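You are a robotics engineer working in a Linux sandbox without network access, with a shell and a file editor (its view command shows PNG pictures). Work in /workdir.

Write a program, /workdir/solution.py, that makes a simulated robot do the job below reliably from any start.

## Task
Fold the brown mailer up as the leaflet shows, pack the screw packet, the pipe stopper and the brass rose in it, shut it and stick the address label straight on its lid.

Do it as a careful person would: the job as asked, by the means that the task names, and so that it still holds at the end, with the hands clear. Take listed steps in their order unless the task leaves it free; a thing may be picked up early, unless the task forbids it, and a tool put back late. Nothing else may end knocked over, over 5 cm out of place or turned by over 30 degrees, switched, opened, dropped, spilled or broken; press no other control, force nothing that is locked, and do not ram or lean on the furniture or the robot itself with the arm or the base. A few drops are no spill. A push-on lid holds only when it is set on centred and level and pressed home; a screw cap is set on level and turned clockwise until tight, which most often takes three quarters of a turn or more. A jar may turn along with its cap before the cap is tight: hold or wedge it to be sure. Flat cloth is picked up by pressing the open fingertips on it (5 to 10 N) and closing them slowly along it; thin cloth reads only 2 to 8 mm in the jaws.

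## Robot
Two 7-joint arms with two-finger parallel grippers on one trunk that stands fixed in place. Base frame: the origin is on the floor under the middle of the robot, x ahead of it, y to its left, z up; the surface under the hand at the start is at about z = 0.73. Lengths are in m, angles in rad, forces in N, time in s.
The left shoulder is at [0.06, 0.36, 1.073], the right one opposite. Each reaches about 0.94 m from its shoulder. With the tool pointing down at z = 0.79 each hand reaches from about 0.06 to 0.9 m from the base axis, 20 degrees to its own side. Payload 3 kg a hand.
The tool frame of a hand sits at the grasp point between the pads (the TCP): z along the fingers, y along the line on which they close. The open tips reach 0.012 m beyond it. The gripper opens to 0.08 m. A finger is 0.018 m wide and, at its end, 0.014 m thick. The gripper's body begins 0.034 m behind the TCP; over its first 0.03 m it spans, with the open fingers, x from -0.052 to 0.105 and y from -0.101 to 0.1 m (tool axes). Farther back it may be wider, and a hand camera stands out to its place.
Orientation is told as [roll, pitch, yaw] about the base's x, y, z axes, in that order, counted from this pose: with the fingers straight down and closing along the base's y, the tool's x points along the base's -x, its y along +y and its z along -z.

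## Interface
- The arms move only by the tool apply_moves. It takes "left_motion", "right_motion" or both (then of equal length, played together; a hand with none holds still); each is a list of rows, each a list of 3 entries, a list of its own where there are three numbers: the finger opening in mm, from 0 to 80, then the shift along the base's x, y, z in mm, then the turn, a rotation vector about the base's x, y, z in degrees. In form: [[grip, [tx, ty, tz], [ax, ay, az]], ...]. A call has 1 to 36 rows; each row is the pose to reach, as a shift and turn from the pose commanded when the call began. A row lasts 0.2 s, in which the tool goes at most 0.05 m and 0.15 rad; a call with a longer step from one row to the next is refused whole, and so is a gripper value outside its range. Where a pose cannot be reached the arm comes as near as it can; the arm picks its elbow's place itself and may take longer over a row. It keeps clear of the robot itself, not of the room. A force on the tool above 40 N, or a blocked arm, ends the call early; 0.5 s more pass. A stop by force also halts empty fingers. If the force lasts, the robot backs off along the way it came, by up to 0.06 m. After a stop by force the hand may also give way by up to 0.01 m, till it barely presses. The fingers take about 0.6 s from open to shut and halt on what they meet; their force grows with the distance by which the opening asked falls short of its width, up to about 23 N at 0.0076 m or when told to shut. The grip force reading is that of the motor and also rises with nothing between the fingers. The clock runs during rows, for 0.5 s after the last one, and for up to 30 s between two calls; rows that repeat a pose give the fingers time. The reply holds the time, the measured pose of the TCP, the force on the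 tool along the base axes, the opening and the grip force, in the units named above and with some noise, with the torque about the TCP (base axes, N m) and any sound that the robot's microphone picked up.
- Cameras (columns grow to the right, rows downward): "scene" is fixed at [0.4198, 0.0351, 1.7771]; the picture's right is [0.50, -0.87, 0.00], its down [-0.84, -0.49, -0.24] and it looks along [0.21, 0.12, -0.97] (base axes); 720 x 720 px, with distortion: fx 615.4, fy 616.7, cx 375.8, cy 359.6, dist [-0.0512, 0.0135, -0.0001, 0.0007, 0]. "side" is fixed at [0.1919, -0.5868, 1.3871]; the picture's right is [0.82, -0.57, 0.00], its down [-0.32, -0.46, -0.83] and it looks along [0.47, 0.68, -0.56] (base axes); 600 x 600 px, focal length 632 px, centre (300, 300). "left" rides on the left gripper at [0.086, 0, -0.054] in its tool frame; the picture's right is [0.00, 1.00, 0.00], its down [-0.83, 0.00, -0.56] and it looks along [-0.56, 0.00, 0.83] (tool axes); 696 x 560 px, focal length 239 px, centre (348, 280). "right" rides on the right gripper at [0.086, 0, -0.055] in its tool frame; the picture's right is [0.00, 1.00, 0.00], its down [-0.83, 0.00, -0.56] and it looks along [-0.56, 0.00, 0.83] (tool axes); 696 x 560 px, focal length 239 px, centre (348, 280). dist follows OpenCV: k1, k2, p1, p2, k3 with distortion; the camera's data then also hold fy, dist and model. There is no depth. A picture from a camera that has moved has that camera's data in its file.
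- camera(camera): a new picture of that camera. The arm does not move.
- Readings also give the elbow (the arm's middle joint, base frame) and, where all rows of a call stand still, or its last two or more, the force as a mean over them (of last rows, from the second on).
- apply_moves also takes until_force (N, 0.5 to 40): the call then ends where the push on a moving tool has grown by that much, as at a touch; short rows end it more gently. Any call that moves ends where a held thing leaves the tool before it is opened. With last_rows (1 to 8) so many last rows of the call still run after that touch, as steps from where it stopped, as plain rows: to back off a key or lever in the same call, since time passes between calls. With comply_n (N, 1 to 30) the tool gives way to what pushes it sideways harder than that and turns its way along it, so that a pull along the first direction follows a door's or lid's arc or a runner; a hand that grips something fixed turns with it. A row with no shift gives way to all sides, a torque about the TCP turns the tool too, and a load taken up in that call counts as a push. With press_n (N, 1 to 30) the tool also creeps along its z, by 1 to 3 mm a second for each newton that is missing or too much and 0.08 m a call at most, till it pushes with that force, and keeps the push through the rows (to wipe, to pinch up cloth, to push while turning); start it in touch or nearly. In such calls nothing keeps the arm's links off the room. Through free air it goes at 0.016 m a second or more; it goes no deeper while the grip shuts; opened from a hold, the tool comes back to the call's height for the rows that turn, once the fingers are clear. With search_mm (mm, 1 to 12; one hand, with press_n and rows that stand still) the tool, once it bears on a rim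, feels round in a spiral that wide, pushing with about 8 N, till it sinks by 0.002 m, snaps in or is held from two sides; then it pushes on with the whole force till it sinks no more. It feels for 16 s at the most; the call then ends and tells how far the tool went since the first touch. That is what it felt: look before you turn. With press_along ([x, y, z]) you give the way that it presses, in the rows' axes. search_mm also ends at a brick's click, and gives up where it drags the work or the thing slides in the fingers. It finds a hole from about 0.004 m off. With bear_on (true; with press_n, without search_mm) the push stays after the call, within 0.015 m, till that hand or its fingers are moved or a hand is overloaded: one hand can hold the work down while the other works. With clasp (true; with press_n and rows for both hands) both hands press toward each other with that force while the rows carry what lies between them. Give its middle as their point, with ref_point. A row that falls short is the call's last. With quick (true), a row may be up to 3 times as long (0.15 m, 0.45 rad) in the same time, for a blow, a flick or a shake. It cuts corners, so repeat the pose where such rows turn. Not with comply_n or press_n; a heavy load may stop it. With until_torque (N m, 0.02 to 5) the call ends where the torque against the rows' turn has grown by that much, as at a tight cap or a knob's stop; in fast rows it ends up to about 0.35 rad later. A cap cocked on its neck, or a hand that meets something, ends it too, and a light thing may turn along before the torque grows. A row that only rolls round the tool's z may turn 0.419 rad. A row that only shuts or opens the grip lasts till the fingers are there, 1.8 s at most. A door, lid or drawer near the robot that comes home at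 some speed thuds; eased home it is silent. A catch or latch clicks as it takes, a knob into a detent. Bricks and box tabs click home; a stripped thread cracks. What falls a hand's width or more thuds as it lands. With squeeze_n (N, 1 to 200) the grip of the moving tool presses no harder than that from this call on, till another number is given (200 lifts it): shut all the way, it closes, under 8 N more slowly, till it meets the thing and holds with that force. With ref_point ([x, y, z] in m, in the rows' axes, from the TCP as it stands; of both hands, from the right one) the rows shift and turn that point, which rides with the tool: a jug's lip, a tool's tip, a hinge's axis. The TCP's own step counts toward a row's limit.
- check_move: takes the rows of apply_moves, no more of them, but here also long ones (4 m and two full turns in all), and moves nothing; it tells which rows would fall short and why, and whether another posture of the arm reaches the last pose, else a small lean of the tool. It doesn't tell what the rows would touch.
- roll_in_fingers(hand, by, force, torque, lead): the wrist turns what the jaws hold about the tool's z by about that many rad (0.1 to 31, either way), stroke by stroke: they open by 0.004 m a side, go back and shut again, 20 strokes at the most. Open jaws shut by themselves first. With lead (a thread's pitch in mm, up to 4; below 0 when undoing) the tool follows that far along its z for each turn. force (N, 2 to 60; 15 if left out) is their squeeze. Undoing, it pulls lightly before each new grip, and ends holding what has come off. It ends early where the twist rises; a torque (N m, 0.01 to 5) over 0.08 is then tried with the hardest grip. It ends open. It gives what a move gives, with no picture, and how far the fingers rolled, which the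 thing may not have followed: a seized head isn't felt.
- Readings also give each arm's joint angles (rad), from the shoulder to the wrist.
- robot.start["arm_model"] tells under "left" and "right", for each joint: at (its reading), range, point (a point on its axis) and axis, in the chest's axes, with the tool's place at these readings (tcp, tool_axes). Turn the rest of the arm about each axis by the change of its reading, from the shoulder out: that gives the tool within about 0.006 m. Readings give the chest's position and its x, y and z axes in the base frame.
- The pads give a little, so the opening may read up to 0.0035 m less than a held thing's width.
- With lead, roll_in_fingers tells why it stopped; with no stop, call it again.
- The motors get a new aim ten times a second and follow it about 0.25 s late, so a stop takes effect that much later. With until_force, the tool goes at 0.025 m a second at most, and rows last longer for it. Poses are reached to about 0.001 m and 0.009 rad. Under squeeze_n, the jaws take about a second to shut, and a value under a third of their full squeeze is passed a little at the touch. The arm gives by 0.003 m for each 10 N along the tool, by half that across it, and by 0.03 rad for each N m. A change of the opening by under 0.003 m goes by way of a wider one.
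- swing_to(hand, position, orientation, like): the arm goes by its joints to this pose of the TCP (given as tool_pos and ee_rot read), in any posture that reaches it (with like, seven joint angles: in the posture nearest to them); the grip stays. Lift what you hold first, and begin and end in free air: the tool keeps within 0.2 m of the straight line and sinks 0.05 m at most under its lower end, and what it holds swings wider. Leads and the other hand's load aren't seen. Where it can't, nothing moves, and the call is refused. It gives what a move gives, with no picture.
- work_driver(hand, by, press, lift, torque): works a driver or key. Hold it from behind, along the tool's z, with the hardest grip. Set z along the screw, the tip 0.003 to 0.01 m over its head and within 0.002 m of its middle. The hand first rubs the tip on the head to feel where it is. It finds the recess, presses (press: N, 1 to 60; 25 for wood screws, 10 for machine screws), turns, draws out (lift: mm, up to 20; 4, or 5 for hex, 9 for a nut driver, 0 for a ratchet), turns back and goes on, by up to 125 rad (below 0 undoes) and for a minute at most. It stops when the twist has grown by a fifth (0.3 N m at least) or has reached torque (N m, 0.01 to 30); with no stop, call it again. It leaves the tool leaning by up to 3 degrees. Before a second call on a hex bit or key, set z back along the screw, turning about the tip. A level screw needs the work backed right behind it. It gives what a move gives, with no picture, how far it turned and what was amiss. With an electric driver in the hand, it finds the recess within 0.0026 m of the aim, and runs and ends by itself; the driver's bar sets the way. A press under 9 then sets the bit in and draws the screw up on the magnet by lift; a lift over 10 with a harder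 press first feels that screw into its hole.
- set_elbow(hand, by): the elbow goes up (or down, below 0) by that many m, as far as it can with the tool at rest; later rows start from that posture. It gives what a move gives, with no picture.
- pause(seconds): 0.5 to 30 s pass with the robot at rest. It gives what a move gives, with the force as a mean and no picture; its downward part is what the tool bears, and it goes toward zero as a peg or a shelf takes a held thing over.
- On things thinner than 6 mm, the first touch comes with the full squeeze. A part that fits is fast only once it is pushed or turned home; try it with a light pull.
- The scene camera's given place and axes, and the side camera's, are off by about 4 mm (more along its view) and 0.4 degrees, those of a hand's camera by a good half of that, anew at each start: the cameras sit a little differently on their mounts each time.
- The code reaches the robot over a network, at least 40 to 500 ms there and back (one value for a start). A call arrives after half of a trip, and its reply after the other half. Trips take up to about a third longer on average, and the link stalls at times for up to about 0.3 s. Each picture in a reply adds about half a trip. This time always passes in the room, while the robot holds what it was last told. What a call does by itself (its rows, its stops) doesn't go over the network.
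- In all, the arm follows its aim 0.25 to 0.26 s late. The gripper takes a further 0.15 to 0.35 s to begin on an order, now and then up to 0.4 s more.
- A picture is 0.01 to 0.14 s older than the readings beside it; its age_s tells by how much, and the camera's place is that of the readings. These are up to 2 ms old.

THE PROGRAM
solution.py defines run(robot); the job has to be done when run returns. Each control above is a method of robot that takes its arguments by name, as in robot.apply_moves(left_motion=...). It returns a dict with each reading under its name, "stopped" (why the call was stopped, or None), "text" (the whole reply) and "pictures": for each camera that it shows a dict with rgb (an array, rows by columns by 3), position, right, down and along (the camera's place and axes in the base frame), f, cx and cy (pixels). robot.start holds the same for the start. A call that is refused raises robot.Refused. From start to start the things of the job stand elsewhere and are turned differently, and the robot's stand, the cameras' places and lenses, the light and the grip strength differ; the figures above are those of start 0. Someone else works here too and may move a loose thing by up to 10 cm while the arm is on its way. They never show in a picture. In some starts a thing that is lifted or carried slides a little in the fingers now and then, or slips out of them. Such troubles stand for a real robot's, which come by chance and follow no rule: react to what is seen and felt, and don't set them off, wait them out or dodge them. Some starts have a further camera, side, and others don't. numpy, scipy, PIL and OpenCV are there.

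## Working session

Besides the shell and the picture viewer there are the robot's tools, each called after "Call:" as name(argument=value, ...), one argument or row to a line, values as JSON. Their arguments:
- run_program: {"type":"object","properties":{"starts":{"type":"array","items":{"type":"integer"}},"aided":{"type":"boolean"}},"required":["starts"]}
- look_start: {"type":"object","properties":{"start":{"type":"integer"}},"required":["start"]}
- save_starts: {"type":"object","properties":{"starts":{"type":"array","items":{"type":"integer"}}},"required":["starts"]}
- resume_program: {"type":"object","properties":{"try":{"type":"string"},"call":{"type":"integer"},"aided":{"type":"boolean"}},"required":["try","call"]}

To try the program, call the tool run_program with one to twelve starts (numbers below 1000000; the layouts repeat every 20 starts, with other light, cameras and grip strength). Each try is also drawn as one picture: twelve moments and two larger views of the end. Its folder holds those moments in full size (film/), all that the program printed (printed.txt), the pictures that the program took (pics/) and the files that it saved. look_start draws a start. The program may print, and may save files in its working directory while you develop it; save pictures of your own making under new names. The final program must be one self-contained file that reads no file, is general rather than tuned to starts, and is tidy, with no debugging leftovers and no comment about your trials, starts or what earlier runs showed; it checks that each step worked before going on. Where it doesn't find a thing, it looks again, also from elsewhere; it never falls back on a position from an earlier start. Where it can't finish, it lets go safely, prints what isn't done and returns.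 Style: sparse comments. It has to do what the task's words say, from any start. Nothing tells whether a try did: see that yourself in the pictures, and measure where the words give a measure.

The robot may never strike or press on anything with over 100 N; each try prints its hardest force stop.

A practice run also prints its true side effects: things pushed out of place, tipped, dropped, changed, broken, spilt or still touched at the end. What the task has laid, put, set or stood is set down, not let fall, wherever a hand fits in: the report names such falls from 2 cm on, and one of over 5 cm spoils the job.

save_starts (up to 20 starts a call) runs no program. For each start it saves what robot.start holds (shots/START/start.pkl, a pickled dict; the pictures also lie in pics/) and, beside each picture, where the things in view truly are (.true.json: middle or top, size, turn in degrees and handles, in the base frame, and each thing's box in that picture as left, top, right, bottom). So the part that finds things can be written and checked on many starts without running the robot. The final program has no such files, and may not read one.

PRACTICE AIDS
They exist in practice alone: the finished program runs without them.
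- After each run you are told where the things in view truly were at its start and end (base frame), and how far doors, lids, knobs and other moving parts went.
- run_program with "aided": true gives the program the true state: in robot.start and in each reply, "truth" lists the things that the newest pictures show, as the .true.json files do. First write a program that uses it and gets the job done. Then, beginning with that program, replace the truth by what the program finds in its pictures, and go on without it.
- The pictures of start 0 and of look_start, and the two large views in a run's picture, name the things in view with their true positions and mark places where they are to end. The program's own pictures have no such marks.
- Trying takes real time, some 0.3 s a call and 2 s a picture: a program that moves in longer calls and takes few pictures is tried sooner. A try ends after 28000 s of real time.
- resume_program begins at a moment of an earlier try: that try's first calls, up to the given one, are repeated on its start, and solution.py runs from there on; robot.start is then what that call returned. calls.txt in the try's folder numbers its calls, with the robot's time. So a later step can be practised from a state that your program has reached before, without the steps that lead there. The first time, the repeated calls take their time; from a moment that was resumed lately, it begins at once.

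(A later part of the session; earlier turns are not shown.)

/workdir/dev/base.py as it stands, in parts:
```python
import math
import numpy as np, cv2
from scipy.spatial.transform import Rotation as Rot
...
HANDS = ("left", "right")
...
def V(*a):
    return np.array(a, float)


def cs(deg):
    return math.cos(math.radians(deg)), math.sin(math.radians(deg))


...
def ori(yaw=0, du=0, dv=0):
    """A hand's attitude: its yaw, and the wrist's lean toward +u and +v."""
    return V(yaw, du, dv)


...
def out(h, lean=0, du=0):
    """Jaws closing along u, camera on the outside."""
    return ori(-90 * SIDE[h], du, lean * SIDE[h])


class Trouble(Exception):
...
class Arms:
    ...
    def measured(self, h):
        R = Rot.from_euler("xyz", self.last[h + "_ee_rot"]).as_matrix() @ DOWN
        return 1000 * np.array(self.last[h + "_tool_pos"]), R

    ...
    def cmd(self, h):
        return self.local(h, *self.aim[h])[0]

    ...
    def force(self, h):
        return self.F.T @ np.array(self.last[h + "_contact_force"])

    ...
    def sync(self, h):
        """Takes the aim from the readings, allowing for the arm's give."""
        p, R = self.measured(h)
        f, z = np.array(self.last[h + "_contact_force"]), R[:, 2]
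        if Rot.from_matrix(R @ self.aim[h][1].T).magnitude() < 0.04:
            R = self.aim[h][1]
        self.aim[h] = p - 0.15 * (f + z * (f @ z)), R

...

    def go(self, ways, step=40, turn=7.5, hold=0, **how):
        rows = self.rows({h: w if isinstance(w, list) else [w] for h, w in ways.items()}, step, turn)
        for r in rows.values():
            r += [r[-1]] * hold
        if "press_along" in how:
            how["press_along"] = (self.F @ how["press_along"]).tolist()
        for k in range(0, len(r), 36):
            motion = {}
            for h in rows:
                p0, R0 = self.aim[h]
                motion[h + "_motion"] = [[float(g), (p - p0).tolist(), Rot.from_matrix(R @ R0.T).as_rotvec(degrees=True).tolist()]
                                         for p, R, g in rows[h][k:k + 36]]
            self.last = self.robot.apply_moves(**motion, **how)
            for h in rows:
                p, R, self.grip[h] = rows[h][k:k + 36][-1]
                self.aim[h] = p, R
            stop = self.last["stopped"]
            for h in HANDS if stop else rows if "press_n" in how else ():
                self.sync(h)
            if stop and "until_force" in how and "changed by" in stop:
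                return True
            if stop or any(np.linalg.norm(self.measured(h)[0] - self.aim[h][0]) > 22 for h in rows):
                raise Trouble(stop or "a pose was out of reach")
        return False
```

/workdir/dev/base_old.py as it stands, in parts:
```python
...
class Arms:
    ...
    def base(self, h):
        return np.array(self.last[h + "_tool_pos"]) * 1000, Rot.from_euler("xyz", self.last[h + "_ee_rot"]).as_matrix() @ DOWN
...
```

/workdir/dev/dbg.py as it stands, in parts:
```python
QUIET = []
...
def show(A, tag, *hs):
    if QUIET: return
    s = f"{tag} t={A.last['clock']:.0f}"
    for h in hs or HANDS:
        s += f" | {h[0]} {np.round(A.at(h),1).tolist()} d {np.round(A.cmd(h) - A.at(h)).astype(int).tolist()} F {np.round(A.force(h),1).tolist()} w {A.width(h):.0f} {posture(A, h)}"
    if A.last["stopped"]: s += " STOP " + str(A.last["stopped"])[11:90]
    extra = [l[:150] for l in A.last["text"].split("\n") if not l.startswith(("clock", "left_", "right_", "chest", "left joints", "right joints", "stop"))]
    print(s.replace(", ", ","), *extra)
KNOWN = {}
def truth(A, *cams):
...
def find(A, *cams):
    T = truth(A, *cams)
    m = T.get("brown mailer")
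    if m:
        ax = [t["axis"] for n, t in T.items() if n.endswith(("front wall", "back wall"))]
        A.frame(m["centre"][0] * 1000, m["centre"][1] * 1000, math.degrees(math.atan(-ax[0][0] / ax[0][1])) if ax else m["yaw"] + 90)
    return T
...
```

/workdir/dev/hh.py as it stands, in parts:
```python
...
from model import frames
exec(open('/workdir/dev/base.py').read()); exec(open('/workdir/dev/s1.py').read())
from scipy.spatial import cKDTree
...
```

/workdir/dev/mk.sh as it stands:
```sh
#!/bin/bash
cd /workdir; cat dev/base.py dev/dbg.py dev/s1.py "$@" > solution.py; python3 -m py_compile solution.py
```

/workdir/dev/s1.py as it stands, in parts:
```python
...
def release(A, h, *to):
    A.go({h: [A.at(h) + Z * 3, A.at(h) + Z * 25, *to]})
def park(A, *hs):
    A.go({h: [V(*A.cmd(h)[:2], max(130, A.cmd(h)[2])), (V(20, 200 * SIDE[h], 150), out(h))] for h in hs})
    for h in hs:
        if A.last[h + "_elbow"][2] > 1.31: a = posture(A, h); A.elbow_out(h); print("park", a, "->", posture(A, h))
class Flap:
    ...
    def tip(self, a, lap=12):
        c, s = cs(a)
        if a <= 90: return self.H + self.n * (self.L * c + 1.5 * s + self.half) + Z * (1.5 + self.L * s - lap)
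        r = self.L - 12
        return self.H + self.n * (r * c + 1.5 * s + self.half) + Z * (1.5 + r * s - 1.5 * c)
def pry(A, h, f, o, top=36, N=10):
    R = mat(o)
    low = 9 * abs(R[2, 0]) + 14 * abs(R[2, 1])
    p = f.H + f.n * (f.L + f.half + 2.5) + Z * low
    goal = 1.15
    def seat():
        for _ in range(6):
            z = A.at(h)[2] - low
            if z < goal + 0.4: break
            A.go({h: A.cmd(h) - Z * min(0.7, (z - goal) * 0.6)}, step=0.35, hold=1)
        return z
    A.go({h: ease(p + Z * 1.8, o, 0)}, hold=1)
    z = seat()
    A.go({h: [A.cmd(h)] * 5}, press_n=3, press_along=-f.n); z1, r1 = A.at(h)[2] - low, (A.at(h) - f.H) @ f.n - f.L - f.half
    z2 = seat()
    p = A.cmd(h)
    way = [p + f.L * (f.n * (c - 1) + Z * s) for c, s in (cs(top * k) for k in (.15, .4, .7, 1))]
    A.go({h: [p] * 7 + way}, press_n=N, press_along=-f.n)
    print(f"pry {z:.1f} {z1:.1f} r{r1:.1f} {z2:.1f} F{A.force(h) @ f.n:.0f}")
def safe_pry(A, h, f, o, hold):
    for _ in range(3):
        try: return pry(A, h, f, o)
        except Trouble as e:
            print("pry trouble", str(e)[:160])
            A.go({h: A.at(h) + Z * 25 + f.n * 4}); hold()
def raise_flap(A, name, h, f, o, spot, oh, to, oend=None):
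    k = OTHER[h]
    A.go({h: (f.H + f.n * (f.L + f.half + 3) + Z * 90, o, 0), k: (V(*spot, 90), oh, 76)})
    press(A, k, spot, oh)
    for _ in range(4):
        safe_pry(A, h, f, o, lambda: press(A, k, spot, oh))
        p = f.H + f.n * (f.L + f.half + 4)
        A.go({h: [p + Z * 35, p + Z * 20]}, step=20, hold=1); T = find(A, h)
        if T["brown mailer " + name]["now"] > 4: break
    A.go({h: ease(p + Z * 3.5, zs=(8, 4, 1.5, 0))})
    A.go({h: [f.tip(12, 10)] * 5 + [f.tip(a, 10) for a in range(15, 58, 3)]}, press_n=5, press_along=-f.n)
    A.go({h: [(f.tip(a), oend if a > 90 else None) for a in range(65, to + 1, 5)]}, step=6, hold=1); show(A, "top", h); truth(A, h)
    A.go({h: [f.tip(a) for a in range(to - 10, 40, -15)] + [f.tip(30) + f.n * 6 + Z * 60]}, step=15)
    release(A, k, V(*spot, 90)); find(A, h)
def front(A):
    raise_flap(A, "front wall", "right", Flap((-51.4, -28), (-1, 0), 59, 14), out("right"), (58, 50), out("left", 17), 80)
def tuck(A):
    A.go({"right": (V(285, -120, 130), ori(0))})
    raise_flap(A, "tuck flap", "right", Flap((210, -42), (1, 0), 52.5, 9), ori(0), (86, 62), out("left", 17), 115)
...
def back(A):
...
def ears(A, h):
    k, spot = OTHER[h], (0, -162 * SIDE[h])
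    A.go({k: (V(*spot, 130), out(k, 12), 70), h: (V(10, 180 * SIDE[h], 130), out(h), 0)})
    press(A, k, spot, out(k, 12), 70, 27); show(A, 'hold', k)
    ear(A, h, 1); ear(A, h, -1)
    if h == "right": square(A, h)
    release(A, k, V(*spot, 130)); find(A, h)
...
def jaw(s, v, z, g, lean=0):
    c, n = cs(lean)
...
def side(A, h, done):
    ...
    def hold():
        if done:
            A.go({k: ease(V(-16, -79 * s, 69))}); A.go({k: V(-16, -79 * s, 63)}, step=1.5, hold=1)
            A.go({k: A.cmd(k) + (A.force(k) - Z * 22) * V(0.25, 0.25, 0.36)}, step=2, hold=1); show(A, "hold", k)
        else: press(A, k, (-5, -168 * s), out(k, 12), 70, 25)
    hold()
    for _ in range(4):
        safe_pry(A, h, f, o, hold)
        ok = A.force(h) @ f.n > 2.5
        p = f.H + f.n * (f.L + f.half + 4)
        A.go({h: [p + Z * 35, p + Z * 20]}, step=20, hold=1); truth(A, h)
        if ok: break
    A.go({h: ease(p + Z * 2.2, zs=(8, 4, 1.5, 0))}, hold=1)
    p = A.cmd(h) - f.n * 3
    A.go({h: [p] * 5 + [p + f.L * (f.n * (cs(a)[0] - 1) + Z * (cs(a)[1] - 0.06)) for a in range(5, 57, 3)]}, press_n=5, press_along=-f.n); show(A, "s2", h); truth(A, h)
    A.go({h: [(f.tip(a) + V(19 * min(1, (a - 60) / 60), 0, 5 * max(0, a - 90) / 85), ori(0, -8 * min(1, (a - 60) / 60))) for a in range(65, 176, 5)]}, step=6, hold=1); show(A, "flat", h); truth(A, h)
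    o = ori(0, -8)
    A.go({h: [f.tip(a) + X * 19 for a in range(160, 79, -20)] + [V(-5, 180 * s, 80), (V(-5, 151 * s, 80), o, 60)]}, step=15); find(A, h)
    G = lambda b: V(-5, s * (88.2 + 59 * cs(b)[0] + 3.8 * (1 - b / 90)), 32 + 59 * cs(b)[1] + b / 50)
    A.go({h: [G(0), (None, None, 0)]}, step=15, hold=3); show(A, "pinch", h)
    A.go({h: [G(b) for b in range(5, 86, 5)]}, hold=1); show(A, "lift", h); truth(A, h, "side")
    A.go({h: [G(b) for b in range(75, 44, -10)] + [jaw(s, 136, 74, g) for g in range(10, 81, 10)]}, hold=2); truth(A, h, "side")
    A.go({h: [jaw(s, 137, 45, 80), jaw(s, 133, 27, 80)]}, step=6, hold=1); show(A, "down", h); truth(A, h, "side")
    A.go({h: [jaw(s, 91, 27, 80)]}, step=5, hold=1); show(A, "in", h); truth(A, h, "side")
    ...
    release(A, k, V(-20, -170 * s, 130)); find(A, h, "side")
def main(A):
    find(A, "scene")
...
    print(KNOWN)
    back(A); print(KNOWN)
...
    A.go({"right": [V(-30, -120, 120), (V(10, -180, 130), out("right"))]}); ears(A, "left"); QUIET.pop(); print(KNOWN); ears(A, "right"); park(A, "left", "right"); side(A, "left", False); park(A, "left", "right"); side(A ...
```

```bash
cd /workdir; sed -E 's/ e1\.[0-9]+ q[-0-9.,]+//g' runs/055_start8/printed.txt | awk '/^ear0/{c++} c>=2' | cut -c1-130 | head -36; ls runs/055_start8/pics | tail -80 | tr '\n' ' '
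```

```text
ear0 t=255 | r [-79.0,-118.1,12.2] d [0,0,-2] F [0.0,-0.3,-0.4] w 0
ear t=258 | r [-42.6,-116.4,12.7] d [1,0,-1] F [-1.4,-0.1,1.2] w 0
   T: rfe=36 box [2,-2,1] y0 t0
ear t=263 | r [-12.9,-92.6,25.7] d [0,-1,0] F [-0.1,-1.6,1.2] w 0
   T: fw=83 rfe=120 box [2,-2,4] y0 t1
ear t=268 | r [-30.8,-63.0,26.4] d [1,-1,0] F [1.9,-0.2,-0.3] w 0
   T: fw=73 rfe=156 box [1,-2,1] y0 t0
   T: rfe=86 box [1,-2,1] y0 t0
sqb t=279 | r [5.1,-111.4,114.2] d [1,-1,1] F [1.2,0.0,1.3] w 78
   T: l=3 rlw=3 box [1,-2,2] y0 t0
sqf t=287 | r [-59.1,-35.3,42.0] d [-1,0,0] F [-0.5,0.1,-0.3] w 0
   T: bw=83 fw=92 box [1,-2,1] y0 t0
   T: box [1,-2,1] y0 t0
   T: box [1,-2,2] y0 t0
pry 0.5 0.5 r1.0 0.5 F6
   T: lwt=2 box [0,0,2] y0 t0
s2 t=324 | l [-22.6,207.8,48.3] d [0,0,0] F [-1.3,2.6,1.3] w 0
   T: liw=16 low=6 lwt=22 box [0,0,1] y0 t0
flat t=330 | l [-3.5,118.2,12.9] d [0,0,-1] F [0.5,-1.1,2.0] w 0
   T: liw=148 low=-0 lwt=25 box [1,0,1] y-1 t0
   T: liw=79 lwt=14 box [1,0,2] y-1 t0
pinch t=339 | l [-5.2,152.9,32.0] d [0,-2,0] F [-0.9,7.0,0.8] w 3
lift t=344 | l [-5.3,93.6,96.1] d [0,0,-4] F [2.1,2.6,9.9] w 3
   T: lbe=88 lfe=88 liw=-4 low=84 lwt=11 box [-1,0,1] y0 t0
   T: lbe=81 lfe=85 liw=39 low=42 lwt=14 box [-1,0,2] y0 t0
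down t=352 | l [-15.6,92.7,27.5] d [1,0,0] F [1.1,1.9,1.5] w 80
   T: fw=82 liw=125 low=14 lwt=25 box [-1,0,2] y0 t0
in t=356 | l [-15.2,49.9,27.8] d [0,1,-1] F [-0.6,-0.6,1.4] w 80
   T: bw=76 lbe=89 lfe=90 liw=140 low=25 box [-1,0,2] y0 t0
tilt t=360 | l [-14.7,61.6,62.1] d [0,1,-1] F [-1.4,0.7,1.1] w 61
   T: fw=80 lbe=86 lfe=87 liw=124 low=27 lwt=20 box [-1,0,2] y0 t0
half t=365 | l [-14.8,68.5,27.8] d [0,1,-1] F [-1.0,0.5,1.2] w 43
   T: fw=78 liw=142 low=19 lwt=22 box [-1,0,2] y0 t0
near t=368 | l [-15.3,83.6,24.3] d [0,1,0] F [-0.0,0.8,1.0] w 13
   T: lbe=84 box [-1,0,2] y0 t0
shut t=371 | l [-15.4,84.4,23.9] d [0,1,0] F [-1.6,-1.3,-0.9] w 3
227_side.json 227_side.png 229_left.json 229_left.png 230_side.json 230_side.png 232_left.json 232_left.png 233_side.json 233_side.png 236_left.json 236_left.png 237_side.json 237_side.png 239_left.json 239_left.png 240_side.json 240_side.png 242_left.json 242_left.png 243_side.json 243_side.png 247_left.json 247_left.png 248_side.json 248_side.png 260_right.json 260_right.png 267_right.json 267_right.png 272_right.json 272_right.png 282_right.json 282_right.png 285_right.json 285_right.png 288_right.json 288_right.png 290_right.json 290_right.png 293_right.json 293_right.png 294_side.json 294_side.png 296_right.json 296_right.png 297_side.json 297_side.png 299_right.json 299_right.png 300_side.json 300_side.png 303_right.json 303_right.png 304_side.json 304_side.png 306_right.json 306_right.png 307_side.json 307_side.png 309_right.json 309_right.png 310_side.json 310_side.png 312_right.json 312_right.png 313_side.json 313_side.png 315_right.json 315_right.png 316_side.json 316_side.png 320_right.json 320_right.png 321_side.json 321_side.png 324_scene.json 324_scene.png 325_side.json 325_side.png 
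```

```bash
cd /workdir
python3 - <<'E'
s=open('/workdir/dev/s1.py').read()
a=s.index("    A.go({h: [(f.tip(a) + V(19"); b=s.index("def main")
s=s[:a]+'''    A.go({h: [f.tip(a) + V(12 * min(1, (a - 60) / 60), 0, 0) for a in range(65, 131, 5)]}, step=6, hold=1); show(A, "flat", h); truth(A, h)
    A.go({h: [f.tip(a) + X * 12 for a in range(110, 59, -20)] + [V(-10, 200 * s, 80), (V(-10, 158 * s, 80), o, 76)]}, step=15); find(A, h)
    G = lambda b: V(-8, s * (88.2 + 65.5 * cs(b)[0]), 30 + 65 * cs(b)[1])
    A.go({h: [G(0) + Y * s * 5, (G(0), None, 30), (None, None, 0)]}, step=15, hold=3); show(A, "pinch", h)
    A.go({h: [G(b) for b in range(5, 88, 5)]}, hold=1); show(A, "lift", h); truth(A, h, "side")
    A.go({h: [G(b) for b in range(75, 44, -10)] + [(None, None, 62)]}, hold=2)
    A.go({h: [A.cmd(h) + Z * 45, jaw(s, 235, 95, 62, 30), jaw(s, 235, 42, 62, 30)]}); truth(A, h, "side")
    A.go({h: [jaw(s, 140, 42, 62, 30)]}, step=8, hold=1); show(A, "mid", h); truth(A, h, "side")
    A.go({h: [jaw(s, 91, 42, 62, 30)]}, step=5, hold=1); show(A, "in", h); truth(A, h, "side")
    A.go({h: [jaw(s, 91, z, g, l) for z, g, l in ((38, 62, 21), (32, 56, 15), (28, 50, 10), (25, 43, 5))]}, step=4, hold=1); show(A, "half", h); truth(A, h, "side")
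    A.go({h: [jaw(s, 91, 24, g) for g in (37, 31, 25, 19)]}, step=4, hold=2); show(A, "near", h); truth(A, h, "side")
    A.go({h: (V(-12, 85 * s, 24), None, 0)}, hold=3); show(A, "shut", h); truth(A, h, "side")
    A.go({h: (None, None, 14)}, hold=2); A.go({h: V(-12, 85 * s, 12)}, step=2, until_force=15); show(A, "palm", h); truth(A, h, "side")
    A.go({h: (None, None, 30)}, hold=2); A.go({h: [V(-15, 85 * s, 75), V(0, 170 * s, 110)]})
    release(A, k, V(0, -170 * s, 110)); find(A, h, "side")
def main(A):
    find(A, "scene")
    if A.last["clock"] < 50:
        QUIET.append(1); park(A, "left", "right")
        front(A); park(A, "left", "right"); tuck(A); park(A, "left", "right"); find(A, "scene", "side")
        back(A); print(KNOWN)
        if KNOWN.get("bw", 0) < 60: return
        A.go({"right": [V(-30, -120, 120), (V(10, -180, 130), out("right"))]}); ears(A, "left"); ears(A, "right"); park(A, "left", "right"); QUIET.pop()
    QUIET.append(1); find(A, "left", "right"); QUIET.pop(); print(KNOWN)
    if min(KNOWN.get(k, 0) for k in ("fw", "bw", "lbe", "lfe", "rbe", "rfe")) < 70: return
    side(A, "left", False); park(A, "left", "right")
    if KNOWN["low"] < 80: return
    side(A, "right", True); park(A, "left", "right"); find(A, "scene", "side")
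'''
s=s.replace("return V(-15, s * (v - g / 2 * c), z + g / 2 * n), ori(0, -6, s * lean), g","return V(-10, s * (v - g / 2 * c), z + g / 2 * n), ori(0, -3, s * lean), g")
s=s.replace('''        ok = A.force(h) @ f.n > 2.5
''','').replace('''step=20, hold=1); truth(A, h)
        if ok: break''','''step=20, hold=1); truth(A, h)
        if KNOWN.get(h[0] + "wt", 0) + KNOWN.get(h[0] + "iw", 0) > 1.5: break''')
s=s.replace("def pry(A, h, f, o, top=36","def pry(A, h, f, o, top=40")
open('/workdir/dev/s1.py','w').write(s)
E
dev/mk.sh; awk '$2>288 && $2<312' runs/055_start8/calls.txt | tr '\n' ';'
```

```text
165 288.2 s camera;166 290.6 s apply_moves;167 290.9 s camera;168 291.4 s camera;169 293.5 s apply_moves;170 293.8 s camera;171 297.5 s apply_moves;172 300.9 s apply_moves;173 303.0 s apply_moves;174 305.2 s apply_moves;175 307.1 s apply_moves;176 309.7 s apply_moves;177 311.5 s apply_moves;
```

Call:
resume_program(
  try="055_start8",
  call=171,
  aided=true,
)

```text
start 8: the program ran to its end; ended at 292 s after 3 calls; force stops 0; side effects: none; picture: runs/056_start8/film.png
truly, at the start (base frame, m): brown mailer middle [0.438, -0.04, 0.743], turned -90.0 degrees; screw packet middle [0.523, 0.224, 0.75], turned -109.0 degrees; brown mailer inside top [0.442, -0.04, 0.745], turned -90.0 degrees; pipe stopper middle [0.415, 0.3, 0.75], turned -7.0 degrees; brass rose middle [0.649, 0.3, 0.75], turned -109.0 degrees; address label middle [0.493, -0.34, 0.817], turned -90.0 degrees; brown mailer left inner wall middle [0.438, 0.143, 0.743], turned to -0.0 degrees (shut 90.0, open 0.0); brown mailer right lid wing middle [0.599, -0.138, 0.743], turned to 0.0 degrees (shut 90.0, open 0.0); brown mailer left wall top middle [0.438, 0.111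, 0.743], turned to -0.0 degrees (shut 90.0, open 0.0); brown mailer right back ear middle [0.518, -0.147, 0.743], turned to 0.0 degrees (shut 90.0, open 0.0); label feeder middle [0.554, -0.34, 0.779], turned -90.0 degrees; brown mailer left outer wall middle [0.438, 0.078, 0.743], turned to 0.0 degrees (shut 90.0, open 0.0); brown mailer lid middle [0.598, -0.04, 0.743], turned to -0.0 degrees (shut 90.0, open 0.0); brown mailer tuck flap middle [0.674, -0.04, 0.743], turned to -0.0 degrees (shut 90.0, open 0.0); brown mailer left back ear middle [0.518, 0.068, 0.743], turned to 0.0 degrees (shut 90.0, open 0.0); brown mailer back wall middle [0.519, -0.04, 0.743], turned to -0.0 degrees (shut 90.0, open 0.0)
truly, at the end (base frame, m): brown mailer middle [0.438, -0.042, 0.744], turned -90.0 degrees; screw packet middle [0.523, 0.224, 0.75], turned -109.0 degrees; brown mailer inside top [0.442, -0.042, 0.745], turned -90.0 degrees; pipe stopper middle [0.415, 0.3, 0.75], turned -7.0 degrees; brass rose middle [0.649, 0.3, 0.75], turned -109.0 degrees; address label middle [0.493, -0.34, 0.817], turned -90.0 degrees; brown mailer right lid wing middle [0.501, -0.141, 0.852], turned to 1.5 degrees (shut 90.0, open 0.0); brown mailer left lid wing middle [0.502, 0.056, 0.852], turned to 0.1 degrees (shut 90.0, open 0.0); brown mailer left inner wall middle [0.439, 0.141, 0.743], turned to 0.7 degrees (shut 90.0, open 0.0); brown mailer right inner wall middle [0.437, -0.225, 0.743], turned to 0.8 degrees (shut 90.0, open 0.0); brown mailer left wall top middle [0.439, 0.109, 0.744], turned to -0.7 degrees (shut 90.0, open 0.0); brown mailer right wall top middle [0.437, -0.193, 0.744], turned to -0.8 degrees (shut 90.0, open 0.0); brown mailer right back ear middle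 [0.471, -0.13, 0.774], turned to 82.5 degrees (shut 90.0, open 0.0); brown mailer left back ear middle [0.471, 0.046, 0.774], turned to 81.5 degrees (shut 90.0, open 0.0); brown mailer right front ear middle [0.405, -0.129, 0.774], turned to 84.9 degrees (shut 90.0, open 0.0); brown mailer left front ear middle [0.405, 0.045, 0.774], turned to 84.3 degrees (shut 90.0, open 0.0)
truly, parts that move: brown mailer left inner wall turns from 90 (shut) to 0 (open) degrees: -0 at the start, -0 to 0.9 on the way, 0.7 at the end; brown mailer right lid wing turns from 90 (shut) to 0 (open) degrees: 0 at the start, 0 to 1.7 on the way, 1.5 at the end; brown mailer left wall top turns from 90 (shut) to 0 (open) degrees: -0 at the start, -0.8 to 0.1 on the way, -0.7 at the end; brown mailer right back ear turns from 90 (shut) to 0 (open) degrees: 0 at the start, -15.2 to 150 on the way, 82.5 at the end; brown mailer left outer wall turns from 90 (shut) to 0 (open) degrees: 0 at the start, -1.2 to 1.7 on the way, -0 at the end; brown mailer lid turns from 90 (shut) to 0 (open) degrees: -0 at the start, -0 to 7.5 on the way, 1.8 at the end; brown mailer tuck flap turns from 90 (shut) to 0 (open) degrees: -0 at the start, -0 to 113.4 on the way, 34.6 at the end; brown mailer left back ear turns from 90 (shut) to 0 (open) degrees: 0 at the start, -15.2 to 147.8 on the way, 81.5 at the end
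   T: lbe=82 lfe=84 rbe=82 rfe=85 box [438,-42,2] y0 t0
{'lbe': 82, 'lfe': 84, 'rbe': 82, 'rfe': 85}
```

```bash
cd /workdir; sed -i 's/for k in ("fw", "bw", "lbe"/for k in ("lbe"/' dev/s1.py; sed -i 's/ {posture(A, h)}"$/"/' dev/dbg.py; dev/mk.sh; grep -n "posture" dev/dbg.py
```

```text
2:def posture(A, h):
```

Call:
resume_program(
  try="055_start8",
  call=171,
  aided=true,
)

```text
start 8: the program ran to its end; ended at 359 s after 39 calls; force stops 0; side effects: parcel right inner is still touched; parcel left inner is still touched; picture: runs/057_start8/film.png
truly, at the start (base frame, m): brown mailer middle [0.438, -0.04, 0.743], turned -90.0 degrees; screw packet middle [0.523, 0.224, 0.75], turned -109.0 degrees; brown mailer inside top [0.442, -0.04, 0.745], turned -90.0 degrees; pipe stopper middle [0.415, 0.3, 0.75], turned -7.0 degrees; brass rose middle [0.649, 0.3, 0.75], turned -109.0 degrees; address label middle [0.493, -0.34, 0.817], turned -90.0 degrees; brown mailer left inner wall middle [0.438, 0.143, 0.743], turned to -0.0 degrees (shut 90.0, open 0.0); brown mailer right lid wing middle [0.599, -0.138, 0.743], turned to 0.0 degrees (shut 90.0, open 0.0); brown mailer left wall top middle [0.438, 0.111, 0.743], turned to -0.0 degrees (shut 90.0, open 0.0); brown mailer right back ear middle [0.518, -0.147, 0.743], turned to 0.0 degrees (shut 90.0, open 0.0); label feeder middle [0.554, -0.34, 0.779], turned -90.0 degrees; brown mailer left outer wall middle [0.438, 0.078, 0.743], turned to 0.0 degrees (shut 90.0, open 0.0); brown mailer lid middle [0.598, -0.04, 0.743], turned to -0.0 degrees (shut 90.0, open 0.0); brown mailer tuck flap middle [0.674, -0.04, 0.743], turned to -0.0 degrees (shut 90.0, open 0.0);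 brown mailer left back ear middle [0.518, 0.068, 0.743], turned to 0.0 degrees (shut 90.0, open 0.0); brown mailer back wall middle [0.519, -0.04, 0.743], turned to -0.0 degrees (shut 90.0, open 0.0)
truly, at the end (base frame, m): brown mailer middle [0.44, -0.044, 0.743], turned -91.0 degrees; screw packet middle [0.523, 0.224, 0.75], turned -109.0 degrees; brown mailer inside top [0.444, -0.044, 0.745], turned -91.0 degrees; pipe stopper middle [0.415, 0.3, 0.75], turned -7.0 degrees; brass rose middle [0.649, 0.3, 0.75], turned -109.0 degrees; address label middle [0.493, -0.34, 0.817], turned -90.0 degrees; brown mailer left inner wall middle [0.44, 0.032, 0.777], turned to 92.7 degrees (shut 90.0, open 0.0); brown mailer left outer wall middle [0.441, 0.045, 0.773], turned to 88.9 degrees (shut 90.0, open 0.0); brown mailer right inner wall middle [0.437, -0.226, 0.743], turned to 0.3 degrees (shut 90.0, open 0.0); brown mailer left front ear middle [0.408, 0.042, 0.774], turned to 89.2 degrees (shut 90.0, open 0.0); brown mailer right wall top middle [0.438, -0.194, 0.744], turned to -0.3 degrees (shut 90.0, open 0.0); brown mailer left wall top middle [0.441, 0.042, 0.803], turned to 74.6 degrees (shut 90.0, open 0.0); brown mailer left back ear middle [0.474, 0.041, 0.775], turned to 89.2 degrees (shut 90.0, open 0.0); brown mailer right outer wall middle [0.438, -0.162, 0.744], turned to 0.0 degrees (shut 90.0, open 0.0); brown mailer right front ear middle [0.405, -0.13, 0.774], turned to 84.8 degrees (shut 90.0, open 0.0); brown mailer right back ear middle [0.472, -0.132, 0.775], turned to 82.4 degrees (shut 90.0, open 0.0)
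truly, parts that move: brown mailer left inner wall turns from 90 (shut) to 0 (open) degrees: -0 at the start, -10.6 to 102.2 on the way, 92.7 at the end; brown mailer right lid wing turns from 90 (shut) to 0 (open) degrees: 0 at the start, 0 to 1.5 on the way, 1.5 at the end; brown mailer left wall top turns from 90 (shut) to 0 (open) degrees: -0 at the start, -0.7 to 98.6 on the way, 74.6 at the end; brown mailer right back ear turns from 90 (shut) to 0 (open) degrees: 0 at the start, 0 to 82.5 on the way, 82.4 at the end; brown mailer left outer wall turns from 90 (shut) to 0 (open) degrees: 0 at the start, 0 to 90.3 on the way, 88.9 at the end; brown mailer lid turns from 90 (shut) to 0 (open) degrees: -0 at the start, -0 to -0 on the way, -0 at the end; brown mailer tuck flap turns from 90 (shut) to 0 (open) degrees: -0 at the start, -0 to -0 on the way, -0 at the end; brown mailer left back ear turns from 90 (shut) to 0 (open) degrees: 0 at the start, 0 to 94.9 on the way, 89.2 at the end
   T: lbe=82 lfe=84 rbe=82 rfe=85 box [438,-42,2] y0 t0
{'lbe': 82, 'lfe': 84, 'rbe': 82, 'rfe': 85}
pry 0.8 0.8 r1.0 0.8 F5
   T: liw=2 lwt=4 box [0,0,2] y0 t0
s2 t=318 | l [-22.7,205.3,48.1] d [0,0,0] F [-0.5,2.9,1.2] w 0
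   T: liw=17 low=7 lwt=22 box [0,-1,1] y0 t0
flat t=323 | l [-9.0,134.4,38.2] d [-1,1,0] F [-0.8,1.2,1.3] w 0
   T: liw=33 low=1 lwt=99 box [2,-1,1] y-1 t0
   T: liw=16 lwt=51 box [1,0,2] y-1 t0
pinch t=330 | l [-8.7,151.0,31.1] d [1,3,-1] F [-0.3,-3.3,0.4] w 3
lift t=335 | l [-7.5,93.1,94.7] d [-1,1,0] F [-0.0,1.5,0.6] w 3
   T: lbe=88 lfe=88 liw=-11 low=82 lwt=18 row=2 box [0,0,4] y-1 t2
   T: lbe=82 lfe=84 liw=2 low=39 lwt=46 row=-0 box [0,0,2] y-1 t0
mid t=346 | l [-10.4,113.1,56.1] d [0,0,1] F [-1.1,1.2,1.5] w 61
   T: lbe=85 liw=7 low=73 lwt=72 box [0,0,1] y0 t0
in t=350 | l [-9.8,64.3,57.8] d [0,0,0] F [1.0,1.3,0.7] w 62
   T: fw=81 lbe=90 lfe=89 low=89 box [0,0,2] y0 t0
half t=355 | l [-10.7,68.3,27.2] d [1,1,0] F [0.9,-0.6,1.1] w 43
   T: lbe=94 lfe=92 liw=54 lwt=81 box [0,0,1] y-1 t0
{'lbe': 94, 'lfe': 92, 'rbe': 82, 'rfe': 85, 'liw': 54, 'lwt': 81, 'low': 89, 'row': 0, 'fw': 81}
TROUBLE stopped in row 7 (left hand): the held thing left the tool; the commanded pose is now the measured one
ABORT t=358 | l [-9.9,80.7,25.4] d [0,0,0] F [0.5,1.8,0.7] w 13 | r [-2.4,-170.7,5.1] d [0,0,-1] F [-1.0,-1.2,2.2] w 70 STOP row 7 (left hand): the held thing left the tool; the commanded pose is now the 
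   T: lbe=89 lfe=89 liw=93 lwt=74 box [0,-2,1] y-1 t0
```

```bash
cd /workdir; python3 - <<'E'
s=open('/workdir/dev/base.py').read()
a=s.index("    def go(self")
s=s[:a]+'''    def go(self, ways, step=40, turn=7.5, hold=0, carry=False, **how):
        """Plays waypoints; True if an until_force touch ended them."""
        rows = self.rows({h: w if isinstance(w, list) else [w] for h, w in ways.items()}, step, turn)
        rows = {h: r + [r[-1]] * hold for h, r in rows.items()}
        if "press_along" in how:
            how["press_along"] = (self.F @ how["press_along"]).tolist()
        for _ in range(20):
            motion, aims = {}, dict(self.aim)
            for h, r in rows.items():
                p0, R0 = self.aim[h]
                motion[h + "_motion"] = [[float(g), (p - p0).tolist(), Rot.from_matrix(R @ R0.T).as_rotvec(degrees=True).tolist()]
                                         for p, R, g in r[:36]]
            self.last = self.robot.apply_moves(**motion, **how)
            stop = self.last["stopped"] or ""
            row = re.search(r"in row (\\d+)", stop)
            done = min(int(row[1]) if row else 36, len(r))
            for h, r in rows.items():
                self.aim[h], self.grip[h] = r[done - 1][:2], r[done - 1][2]
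            for h in HANDS if stop else rows if "press_n" in how else ():
                self.sync(h)
            if "until_force" in how and "changed by" in stop:
                return True
            if "held thing" in stop and not carry:
                # Card that snaps between the jaws reads as a lost hold.
                left = {h: r[done - 1:] for h, r in rows.items()}
                rows = {h: left.get(h, [(*aims[h], self.grip[h])] * (len(r) - done + 1)) for h in HANDS}
                continue
            if stop or any(np.linalg.norm(self.measured(h)[0] - self.aim[h][0]) > 22 for h in rows):
                raise Trouble(stop or "a pose was out of reach")
            if done == len(r):
                return False
            rows = {h: r[done:] for h, r in rows.items()}
        raise Trouble("a move kept being cut short")
'''
s=s.replace("import math\n","import math, re\n")
open('/workdir/dev/base.py','w').write(s)
E
dev/mk.sh
```

```text
(no output)
```

Call:
resume_program(
  try="055_start8",
  call=171,
  aided=true,
)

```text
start 8: the program ran to its end; ended at 561 s after 168 calls; force stops 0; side effects: none; picture: runs/058_start8/film.png
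truly, at the start (base frame, m): brown mailer middle [0.438, -0.04, 0.743], turned -90.0 degrees; screw packet middle [0.523, 0.224, 0.75], turned -109.0 degrees; brown mailer inside top [0.442, -0.04, 0.745], turned -90.0 degrees; pipe stopper middle [0.415, 0.3, 0.75], turned -7.0 degrees; brass rose middle [0.649, 0.3, 0.75], turned -109.0 degrees; address label middle [0.493, -0.34, 0.817], turned -90.0 degrees; brown mailer left inner wall middle [0.438, 0.143, 0.743], turned to -0.0 degrees (shut 90.0, open 0.0); brown mailer right lid wing middle [0.599, -0.138, 0.743], turned to 0.0 degrees (shut 90.0, open 0.0); brown mailer left wall top middle [0.438, 0.111, 0.743], turned to -0.0 degrees (shut 90.0, open 0.0); brown mailer right back ear middle [0.518, -0.147, 0.743], turned to 0.0 degrees (shut 90.0, open 0.0); label feeder middle [0.554, -0.34, 0.779], turned -90.0 degrees; brown mailer left outer wall middle [0.438, 0.078, 0.743], turned to 0.0 degrees (shut 90.0, open 0.0); brown mailer lid middle [0.598, -0.04, 0.743], turned to -0.0 degrees (shut 90.0, open 0.0); brown mailer tuck flap middle [0.674, -0.04, 0.743], turned to -0.0 degrees (shut 90.0, open 0.0); brown mailer left back ear middle [0.518, 0.068, 0.743], turned to 0.0 degrees (shut 90.0, open 0.0); brown mailer back wall middle [0.519, -0.04, 0.743], turned to -0.0 degrees (shut 90.0, open 0.0)
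truly, at the end (base frame, m): brown mailer middle [0.439, -0.06, 0.743], turned -92.0 degrees; screw packet middle [0.523, 0.224, 0.75], turned -109.0 degrees; brown mailer inside top [0.443, -0.06, 0.745], turned -92.0 degrees; pipe stopper middle [0.415, 0.3, 0.75], turned -7.0 degrees; brass rose middle [0.649, 0.3, 0.75], turned -109.0 degrees; address label middle [0.493, -0.34, 0.817], turned -90.0 degrees; brown mailer right lid wing middle [0.5, -0.161, 0.852], turned to 1.2 degrees (shut 90.0, open 0.0); brown mailer left lid wing middle [0.507, 0.036, 0.852], turned to -1.4 degrees (shut 90.0, open 0.0); brown mailer left inner wall middle [0.442, 0.048, 0.805], turned to 62.4 degrees (shut 90.0, open 0.0); brown mailer left wall top middle [0.443, 0.072, 0.787], turned to 43.4 degrees (shut 90.0, open 0.0); brown mailer right inner wall middle [0.433, -0.243, 0.744], turned to 0.1 degrees (shut 90.0, open 0.0); brown mailer right wall top middle [0.434, -0.211, 0.743], turned to 0.0 degrees (shut 90.0, open 0.0); brown mailer left outer wall middle [0.442, 0.05, 0.764], turned to 42.6 degrees (shut 90.0, open 0.0); brown mailer right back ear middle [0.469, -0.149, 0.774], turned to 82.2 degrees (shut 90.0, open 0.0); brown mailer left back ear middle [0.475, 0.027, 0.774], turned to 81.6 degrees (shut 90.0, open 0.0); brown mailer right front ear middle [0.403, -0.146, 0.774], turned to 84.9 degrees (shut 90.0, open 0.0)
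truly, parts that move: brown mailer left inner wall turns from 90 (shut) to 0 (open) degrees: -0 at the start, -5.1 to 110.5 on the way, 62.4 at the end; brown mailer right lid wing turns from 90 (shut) to 0 (open) degrees: 0 at the start, 0 to 1.5 on the way, 1.2 at the end; brown mailer left wall top turns from 90 (shut) to 0 (open) degrees: -0 at the start, -0.7 to 108.9 on the way, 43.4 at the end; brown mailer right back ear turns from 90 (shut) to 0 (open) degrees: 0 at the start, 0 to 82.5 on the way, 82.2 at the end; brown mailer left outer wall turns from 90 (shut) to 0 (open) degrees: 0 at the start, 0 to 90.5 on the way, 42.6 at the end; brown mailer lid turns from 90 (shut) to 0 (open) degrees: -0 at the start, -0 to 0.8 on the way, 0.8 at the end; brown mailer tuck flap turns from 90 (shut) to 0 (open) degrees: -0 at the start, -0 to 34.4 on the way, 34.4 at the end; brown mailer left back ear turns from 90 (shut) to 0 (open) degrees: 0 at the start, 0 to 95.7 on the way, 81.6 at the end
 lwt=109 box [2,0,2] y-1 t0
   T: liw=10 lwt=56 box [1,0,2] y-1 t0
pinch t=331 | l [-9.1,151.2,31.3] d [1,2,-1] F [0.5,-3.7,-0.4] w 3
lift t=335 | l [-7.5,92.9,95.2] d [0,1,0] F [-1.0,1.5,0.6] w 3
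   T: lbe=88 lfe=88 liw=-5 low=83 lwt=10 row=2 box [0,0,4] y-1 t2
   T: lbe=82 lfe=84 liw=5 low=40 lwt=42 row=-0 box [0,1,2] y-1 t0
mid t=346 | l [-10.6,113.2,56.3] d [1,0,1] F [1.6,1.7,1.6] w 62
   T: lbe=85 lfe=86 liw=8 low=73 lwt=71 box [0,1,2] y0 t0
in t=350 | l [-9.6,64.5,58.1] d [0,0,-1] F [-0.4,0.9,0.2] w 62
   T: fw=81 lbe=91 lfe=89 low=89 box [0,1,2] y0 t0
half t=356 | l [-9.8,69.4,28.0] d [0,0,-1] F [-0.7,-1.3,3.0] w 43
   T: liw=53 lwt=82 box [0,1,1] y-1 t0
near t=360 | l [-9.6,82.1,24.5] d [0,-1,-1] F [-0.1,3.1,2.2] w 19
   T: liw=84 box [0,2,1] y-1 t0
shut t=362 | l [-11.7,86.7,24.6] d [0,-2,-1] F [-0.1,6.2,4.4] w 9
   T: liw=110 lwt=70 box [-1,2,1] y-1 t0
palm t=368 | l [-12.0,84.0,18.4] d [0,0,-1] F [-0.5,0.2,1.7] w 14 STOP row 6 (left hand): the force on the tool changed by as much as was asked; the c
   T: lbe=89 box [0,1,1] y-1 t0
   T: box [0,1,1] y-1 t0
hold t=388 | l [-16.5,79.9,62.8] d [1,-1,-6] F [-1.7,3.2,15.8] w 0
pry 3.1 3.1 r2.6 2.9 F-1
   T: fw=83 lbe=81 lfe=85 liw=58 low=48 lwt=60 box [0,-12,2] y-3 t0
pry 3.1 3.1 r2.1 2.8 F1
   T: fw=85 lwt=62 box [0,-13,1] y-3 t0
pry 3.1 3.1 r2.1 3.0 F-0
   T: lbe=83 low=45 box [0,-14,2] y-2 t0
pry 3.1 3.0 r2.6 2.8 F-0
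   T: fw=87 lwt=64 box [0,-16,2] y-3 t0
s2 t=502 | r [-22.6,-173.1,47.1] d [0,0,0] F [0.1,-0.2,0.1] w 0
   T: box [0,-16,2] y-3 t0
flat t=507 | r [-9.5,-134.8,39.0] d [0,-1,-1] F [-0.1,-0.7,-0.2] w 0
   T: low=43 box [0,-16,2] y-2 t0
   T: box [0,-17,2] y-2 t0
pinch t=514 | r [-7.1,-152.5,31.4] d [-1,-1,-1] F [0.3,0.3,0.1] w 0
lift t=519 | r [-8.4,-93.6,95.7] d [0,0,-1] F [-0.4,0.1,-0.4] w 0
   T: box [0,0,2] y-2 t0
   T: box [0,0,2] y-2 t1
mid t=530 | r [-10.9,-113.4,57.1] d [1,0,0] F [0.7,0.5,0.3] w 62
   T: box [0,-1,3] y-2 t1
in t=534 | r [-9.9,-64.0,56.8] d [0,0,1] F [-0.6,-0.0,0.2] w 62
   T: box [0,-1,3] y-2 t1
half t=538 | r [-10.8,-69.5,27.7] d [1,0,-1] F [0.1,0.3,-0.1] w 43
   T: lfe=83 low=41 box [0,-1,2] y-2 t0
near t=541 | r [-9.8,-80.5,23.9] d [0,-1,0] F [0.7,0.4,0.2] w 19
   T: rfe=87 box [0,-1,2] y-2 t0
shut t=544 | r [-11.8,-85.2,24.6] d [0,0,-1] F [-1.0,-3.8,0.1] w 2
   T: rfe=91 box [0,-1,2] y-2 t0
palm t=548 | r [-11.8,-84.8,12.0] d [0,0,0] F [-0.3,0.5,0.4] w 14
   T: rfe=86 box [0,-1,2] y-2 t0
   T: liw=62 low=43 lwt=43 box [0,-2,1] y-2 t0
   T: box [0,0,1] y-2 t0
```

```bash
cd /workdir
python3 - <<'E'
s=open('/workdir/dev/s1.py').read()
a=s.index("    A.go({h: (None, None, 14)}, hold=2)"); b=s.index("    A.go({h: (None, None, 30)}")
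s=s[:a]+'''    A.go({h: (None, None, 13)}, hold=2); A.go({h: (V(-5, 85 * s, 20), ori(0))}, step=3, hold=1)
    for _ in range(3): A.go({h: A.cmd(h) - Z * min(4, (28 - A.force(h)[2]) * 0.3)}, step=1.5, hold=1)
    for _ in range(4):
        show(A, "palm", h); truth(A, h, "side", "scene")
        A.go({h: A.cmd(h) - Z * min(4, (28 - A.force(h)[2]) * 0.3)}, step=1.5, hold=20)
    show(A, "palm", h); truth(A, h, "side", "scene")
'''+s[b:]
s=s.replace('if KNOWN["low"] < 80: return','if KNOWN["lwt"] < 82: return')
s=s.replace('''    hold()
    for _ in range(4):
        safe_pry(A, h, f, o, hold)''','''    hold(); QUIET.append(1)
    for _ in range(4):
        safe_pry(A, h, f, o, hold)''').replace('''    A.go({h: [jaw(s, 91, 24, g) for''','''    QUIET.pop(); A.go({h: [jaw(s, 91, 24, g) for''')
open('/workdir/dev/s1.py','w').write(s)
E
dev/mk.sh
```

```text
(no output)
```

Call:
resume_program(
  try="055_start8",
  call=171,
  aided=true,
)

```text
start 8: the program ran to its end; ended at 410 s after 73 calls; force stops 0; side effects: none; picture: runs/059_start8/film.png
truly, at the start (base frame, m): brown mailer middle [0.438, -0.04, 0.743], turned -90.0 degrees; screw packet middle [0.523, 0.224, 0.75], turned -109.0 degrees; brown mailer inside top [0.442, -0.04, 0.745], turned -90.0 degrees; pipe stopper middle [0.415, 0.3, 0.75], turned -7.0 degrees; brass rose middle [0.649, 0.3, 0.75], turned -109.0 degrees; address label middle [0.493, -0.34, 0.817], turned -90.0 degrees; brown mailer left inner wall middle [0.438, 0.143, 0.743], turned to -0.0 degrees (shut 90.0, open 0.0); brown mailer right lid wing middle [0.599, -0.138, 0.743], turned to 0.0 degrees (shut 90.0, open 0.0); brown mailer left wall top middle [0.438, 0.111, 0.743], turned to -0.0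 degrees (shut 90.0, open 0.0); brown mailer right back ear middle [0.518, -0.147, 0.743], turned to 0.0 degrees (shut 90.0, open 0.0); label feeder middle [0.554, -0.34, 0.779], turned -90.0 degrees; brown mailer left outer wall middle [0.438, 0.078, 0.743], turned to 0.0 degrees (shut 90.0, open 0.0); brown mailer lid middle [0.598, -0.04, 0.743], turned to -0.0 degrees (shut 90.0, open 0.0); brown mailer tuck flap middle [0.674, -0.04, 0.743], turned to -0.0 degrees (shut 90.0, open 0.0); brown mailer left back ear middle [0.518, 0.068, 0.743], turned to 0.0 degrees (shut 90.0, open 0.0); brown mailer back wall middle [0.519, -0.04, 0.743], turned to -0.0 degrees (shut 90.0, open 0.0)
truly, at the end (base frame, m): brown mailer middle [0.441, -0.04, 0.744], turned -91.0 degrees; screw packet middle [0.523, 0.224, 0.75], turned -109.0 degrees; brown mailer inside top [0.445, -0.04, 0.745], turned -91.0 degrees; pipe stopper middle [0.415, 0.3, 0.75], turned -7.0 degrees; brass rose middle [0.649, 0.3, 0.75], turned -109.0 degrees; address label middle [0.493, -0.34, 0.817], turned -90.0 degrees; brown mailer right lid wing middle [0.505, -0.14, 0.852], turned to 1.3 degrees (shut 90.0, open 0.0); brown mailer left lid wing middle [0.509, 0.057, 0.852], turned to 0.1 degrees (shut 90.0, open 0.0); brown mailer left wall top middle [0.443, 0.085, 0.793], turned to 44.5 degrees (shut 90.0, open 0.0); brown mailer left inner wall middle [0.443, 0.058, 0.808], turned to 60.5 degrees (shut 90.0, open 0.0); brown mailer right inner wall middle [0.438, -0.223, 0.743], turned to 0.5 degrees (shut 90.0, open 0.0); brown mailer left outer wall middle [0.443, 0.067, 0.767], turned to 51.2 degrees (shut 90.0, open 0.0); brown mailer right wall top middle [0.438, -0.191, 0.744],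 turned to -0.5 degrees (shut 90.0, open 0.0); brown mailer right back ear middle [0.473, -0.129, 0.774], turned to 82.4 degrees (shut 90.0, open 0.0); brown mailer left back ear middle [0.476, 0.047, 0.774], turned to 81.6 degrees (shut 90.0, open 0.0); brown mailer right front ear middle [0.406, -0.127, 0.774], turned to 84.7 degrees (shut 90.0, open 0.0)
truly, parts that move: brown mailer left inner wall turns from 90 (shut) to 0 (open) degrees: -0 at the start, -4.3 to 110 on the way, 60.5 at the end; brown mailer right lid wing turns from 90 (shut) to 0 (open) degrees: 0 at the start, 0 to 1.5 on the way, 1.3 at the end; brown mailer left wall top turns from 90 (shut) to 0 (open) degrees: -0 at the start, -0.7 to 114.7 on the way, 44.5 at the end; brown mailer right back ear turns from 90 (shut) to 0 (open) degrees: 0 at the start, 0 to 82.5 on the way, 82.4 at the end; brown mailer left outer wall turns from 90 (shut) to 0 (open) degrees: 0 at the start, 0 to 90.1 on the way, 51.2 at the end; brown mailer lid turns from 90 (shut) to 0 (open) degrees: -0 at the start, -0 to -0 on the way, -0 at the end; brown mailer tuck flap turns from 90 (shut) to 0 (open) degrees: -0 at the start, -0 to -0 on the way, -0 at the end; brown mailer left back ear turns from 90 (shut) to 0 (open) degrees: 0 at the start, 0 to 91.3 on the way, 81.6 at the end
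   T: lbe=82 lfe=84 rbe=82 rfe=85 box [438,-42,2] y0 t0
{'lbe': 82, 'lfe': 84, 'rbe': 82, 'rfe': 85}
pry 0.6 0.7 r1.2 0.7 F5
near t=360 | l [-10.3,81.6,24.1] d [0,0,0] F [0.7,0.3,0.0] w 19
   T: liw=85 box [0,1,2] y-1 t0
shut t=362 | l [-12.4,86.5,24.8] d [0,-1,-1] F [-0.0,1.7,3.0] w 9
   T: liw=110 lwt=70 box [0,1,1] y0 t0
palm t=372 | l [-4.1,84.4,17.6] d [-1,1,-10] F [-4.3,7.8,25.8] w 15
   T: liw=102 lwt=72 box [2,2,1] y-1 t0
palm t=378 | l [-4.0,84.4,17.5] d [-1,1,-10] F [-2.4,7.7,28.1] w 15
   T: box [3,2,1] y-1 t0
palm t=385 | l [-4.0,84.3,17.5] d [-1,1,-10] F [-1.3,6.5,27.9] w 15
   T: box [3,2,1] y-1 t0
palm t=391 | l [-4.0,84.3,17.5] d [-1,1,-10] F [-1.6,8.0,28.2] w 15
   T: box [3,2,1] y-1 t0
palm t=398 | l [-4.0,84.4,17.5] d [-1,1,-10] F [-2.4,3.9,24.6] w 15
   T: box [3,2,1] y-1 t0
   T: lbe=82 lfe=84 liw=60 low=51 lwt=44 box [2,2,2] y-1 t0
```

```bash
cd /workdir; awk '$2>358 && $2<382' runs/058_start8/calls.txt | tr '\n' ';'; ls runs/058_start8/pics | grep png | sed -n 22,40p | tr '\n' ' '; cat dev/mont.py | head -20; grep -il "click\|sound" runs/05[789]*/printed.txt
```

```text
209 358.8 s apply_moves;210 359.9 s apply_moves;211 360.2 s camera;212 360.7 s camera;213 362.5 s apply_moves;214 362.9 s camera;215 363.4 s camera;216 365.8 s apply_moves;217 368.1 s apply_moves;218 368.4 s camera;219 368.9 s camera;220 371.0 s apply_moves;221 372.8 s apply_moves;222 374.4 s apply_moves;223 374.7 s camera;224 375.2 s camera;225 379.1 s apply_moves;257_left.png 258_side.png 262_left.png 263_side.png 287_right.png 305_right.png 323_right.png 341_right.png 344_right.png 347_right.png 349_right.png 352_right.png 353_side.png 356_right.png 357_side.png 359_right.png 360_side.png 363_right.png 364_side.png import sys
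from PIL import Image, ImageDraw
def mont(files,out,cols=3,w=None):
    ims=[Image.open(f).convert('RGB') for f in files]
    if w: ims=[i.resize((w,int(i.height*w/i.width))) for i in ims]
    W=max(i.width for i in ims);H=max(i.height for i in ims)
    M=Image.new('RGB',(W*min(cols,len(ims)),H*((len(ims)+cols-1)//cols)))
    for k,(i,f) in enumerate(zip(ims,files)):
        ImageDraw.Draw(i).text((4,4),f.split('/')[-1],fill=(255,255,0))
        M.paste(i,((k%cols)*W,(k//cols)*H))
    M.save(out)
if __name__=='__main__':
    mont(sys.argv[4:],sys.argv[1],int(sys.argv[2]),int(sys.argv[3]) or None)
```

```bash
cd /workdir; python3 - <<'E'
from PIL import Image
import sys; sys.path.insert(0,'dev')
p='runs/058_start8/pics/'
a=Image.open(p+'262_left.png'); b=Image.open(p+'263_side.png'); c=Image.open(p+'257_left.png')
M=Image.new('RGB',(1392,1120))
M.paste(a,(0,0)); M.paste(c,(696,0)); M.paste(b.crop((150,200,498,480)).resize((696,560),Image.LANCZOS),(0,560)); M.paste(a.crop((348,100,696,380)).resize((696,560),Image.LANCZOS),(696,560))
M.save('/tmp/m.png')
E
```

```text
(no output)
```

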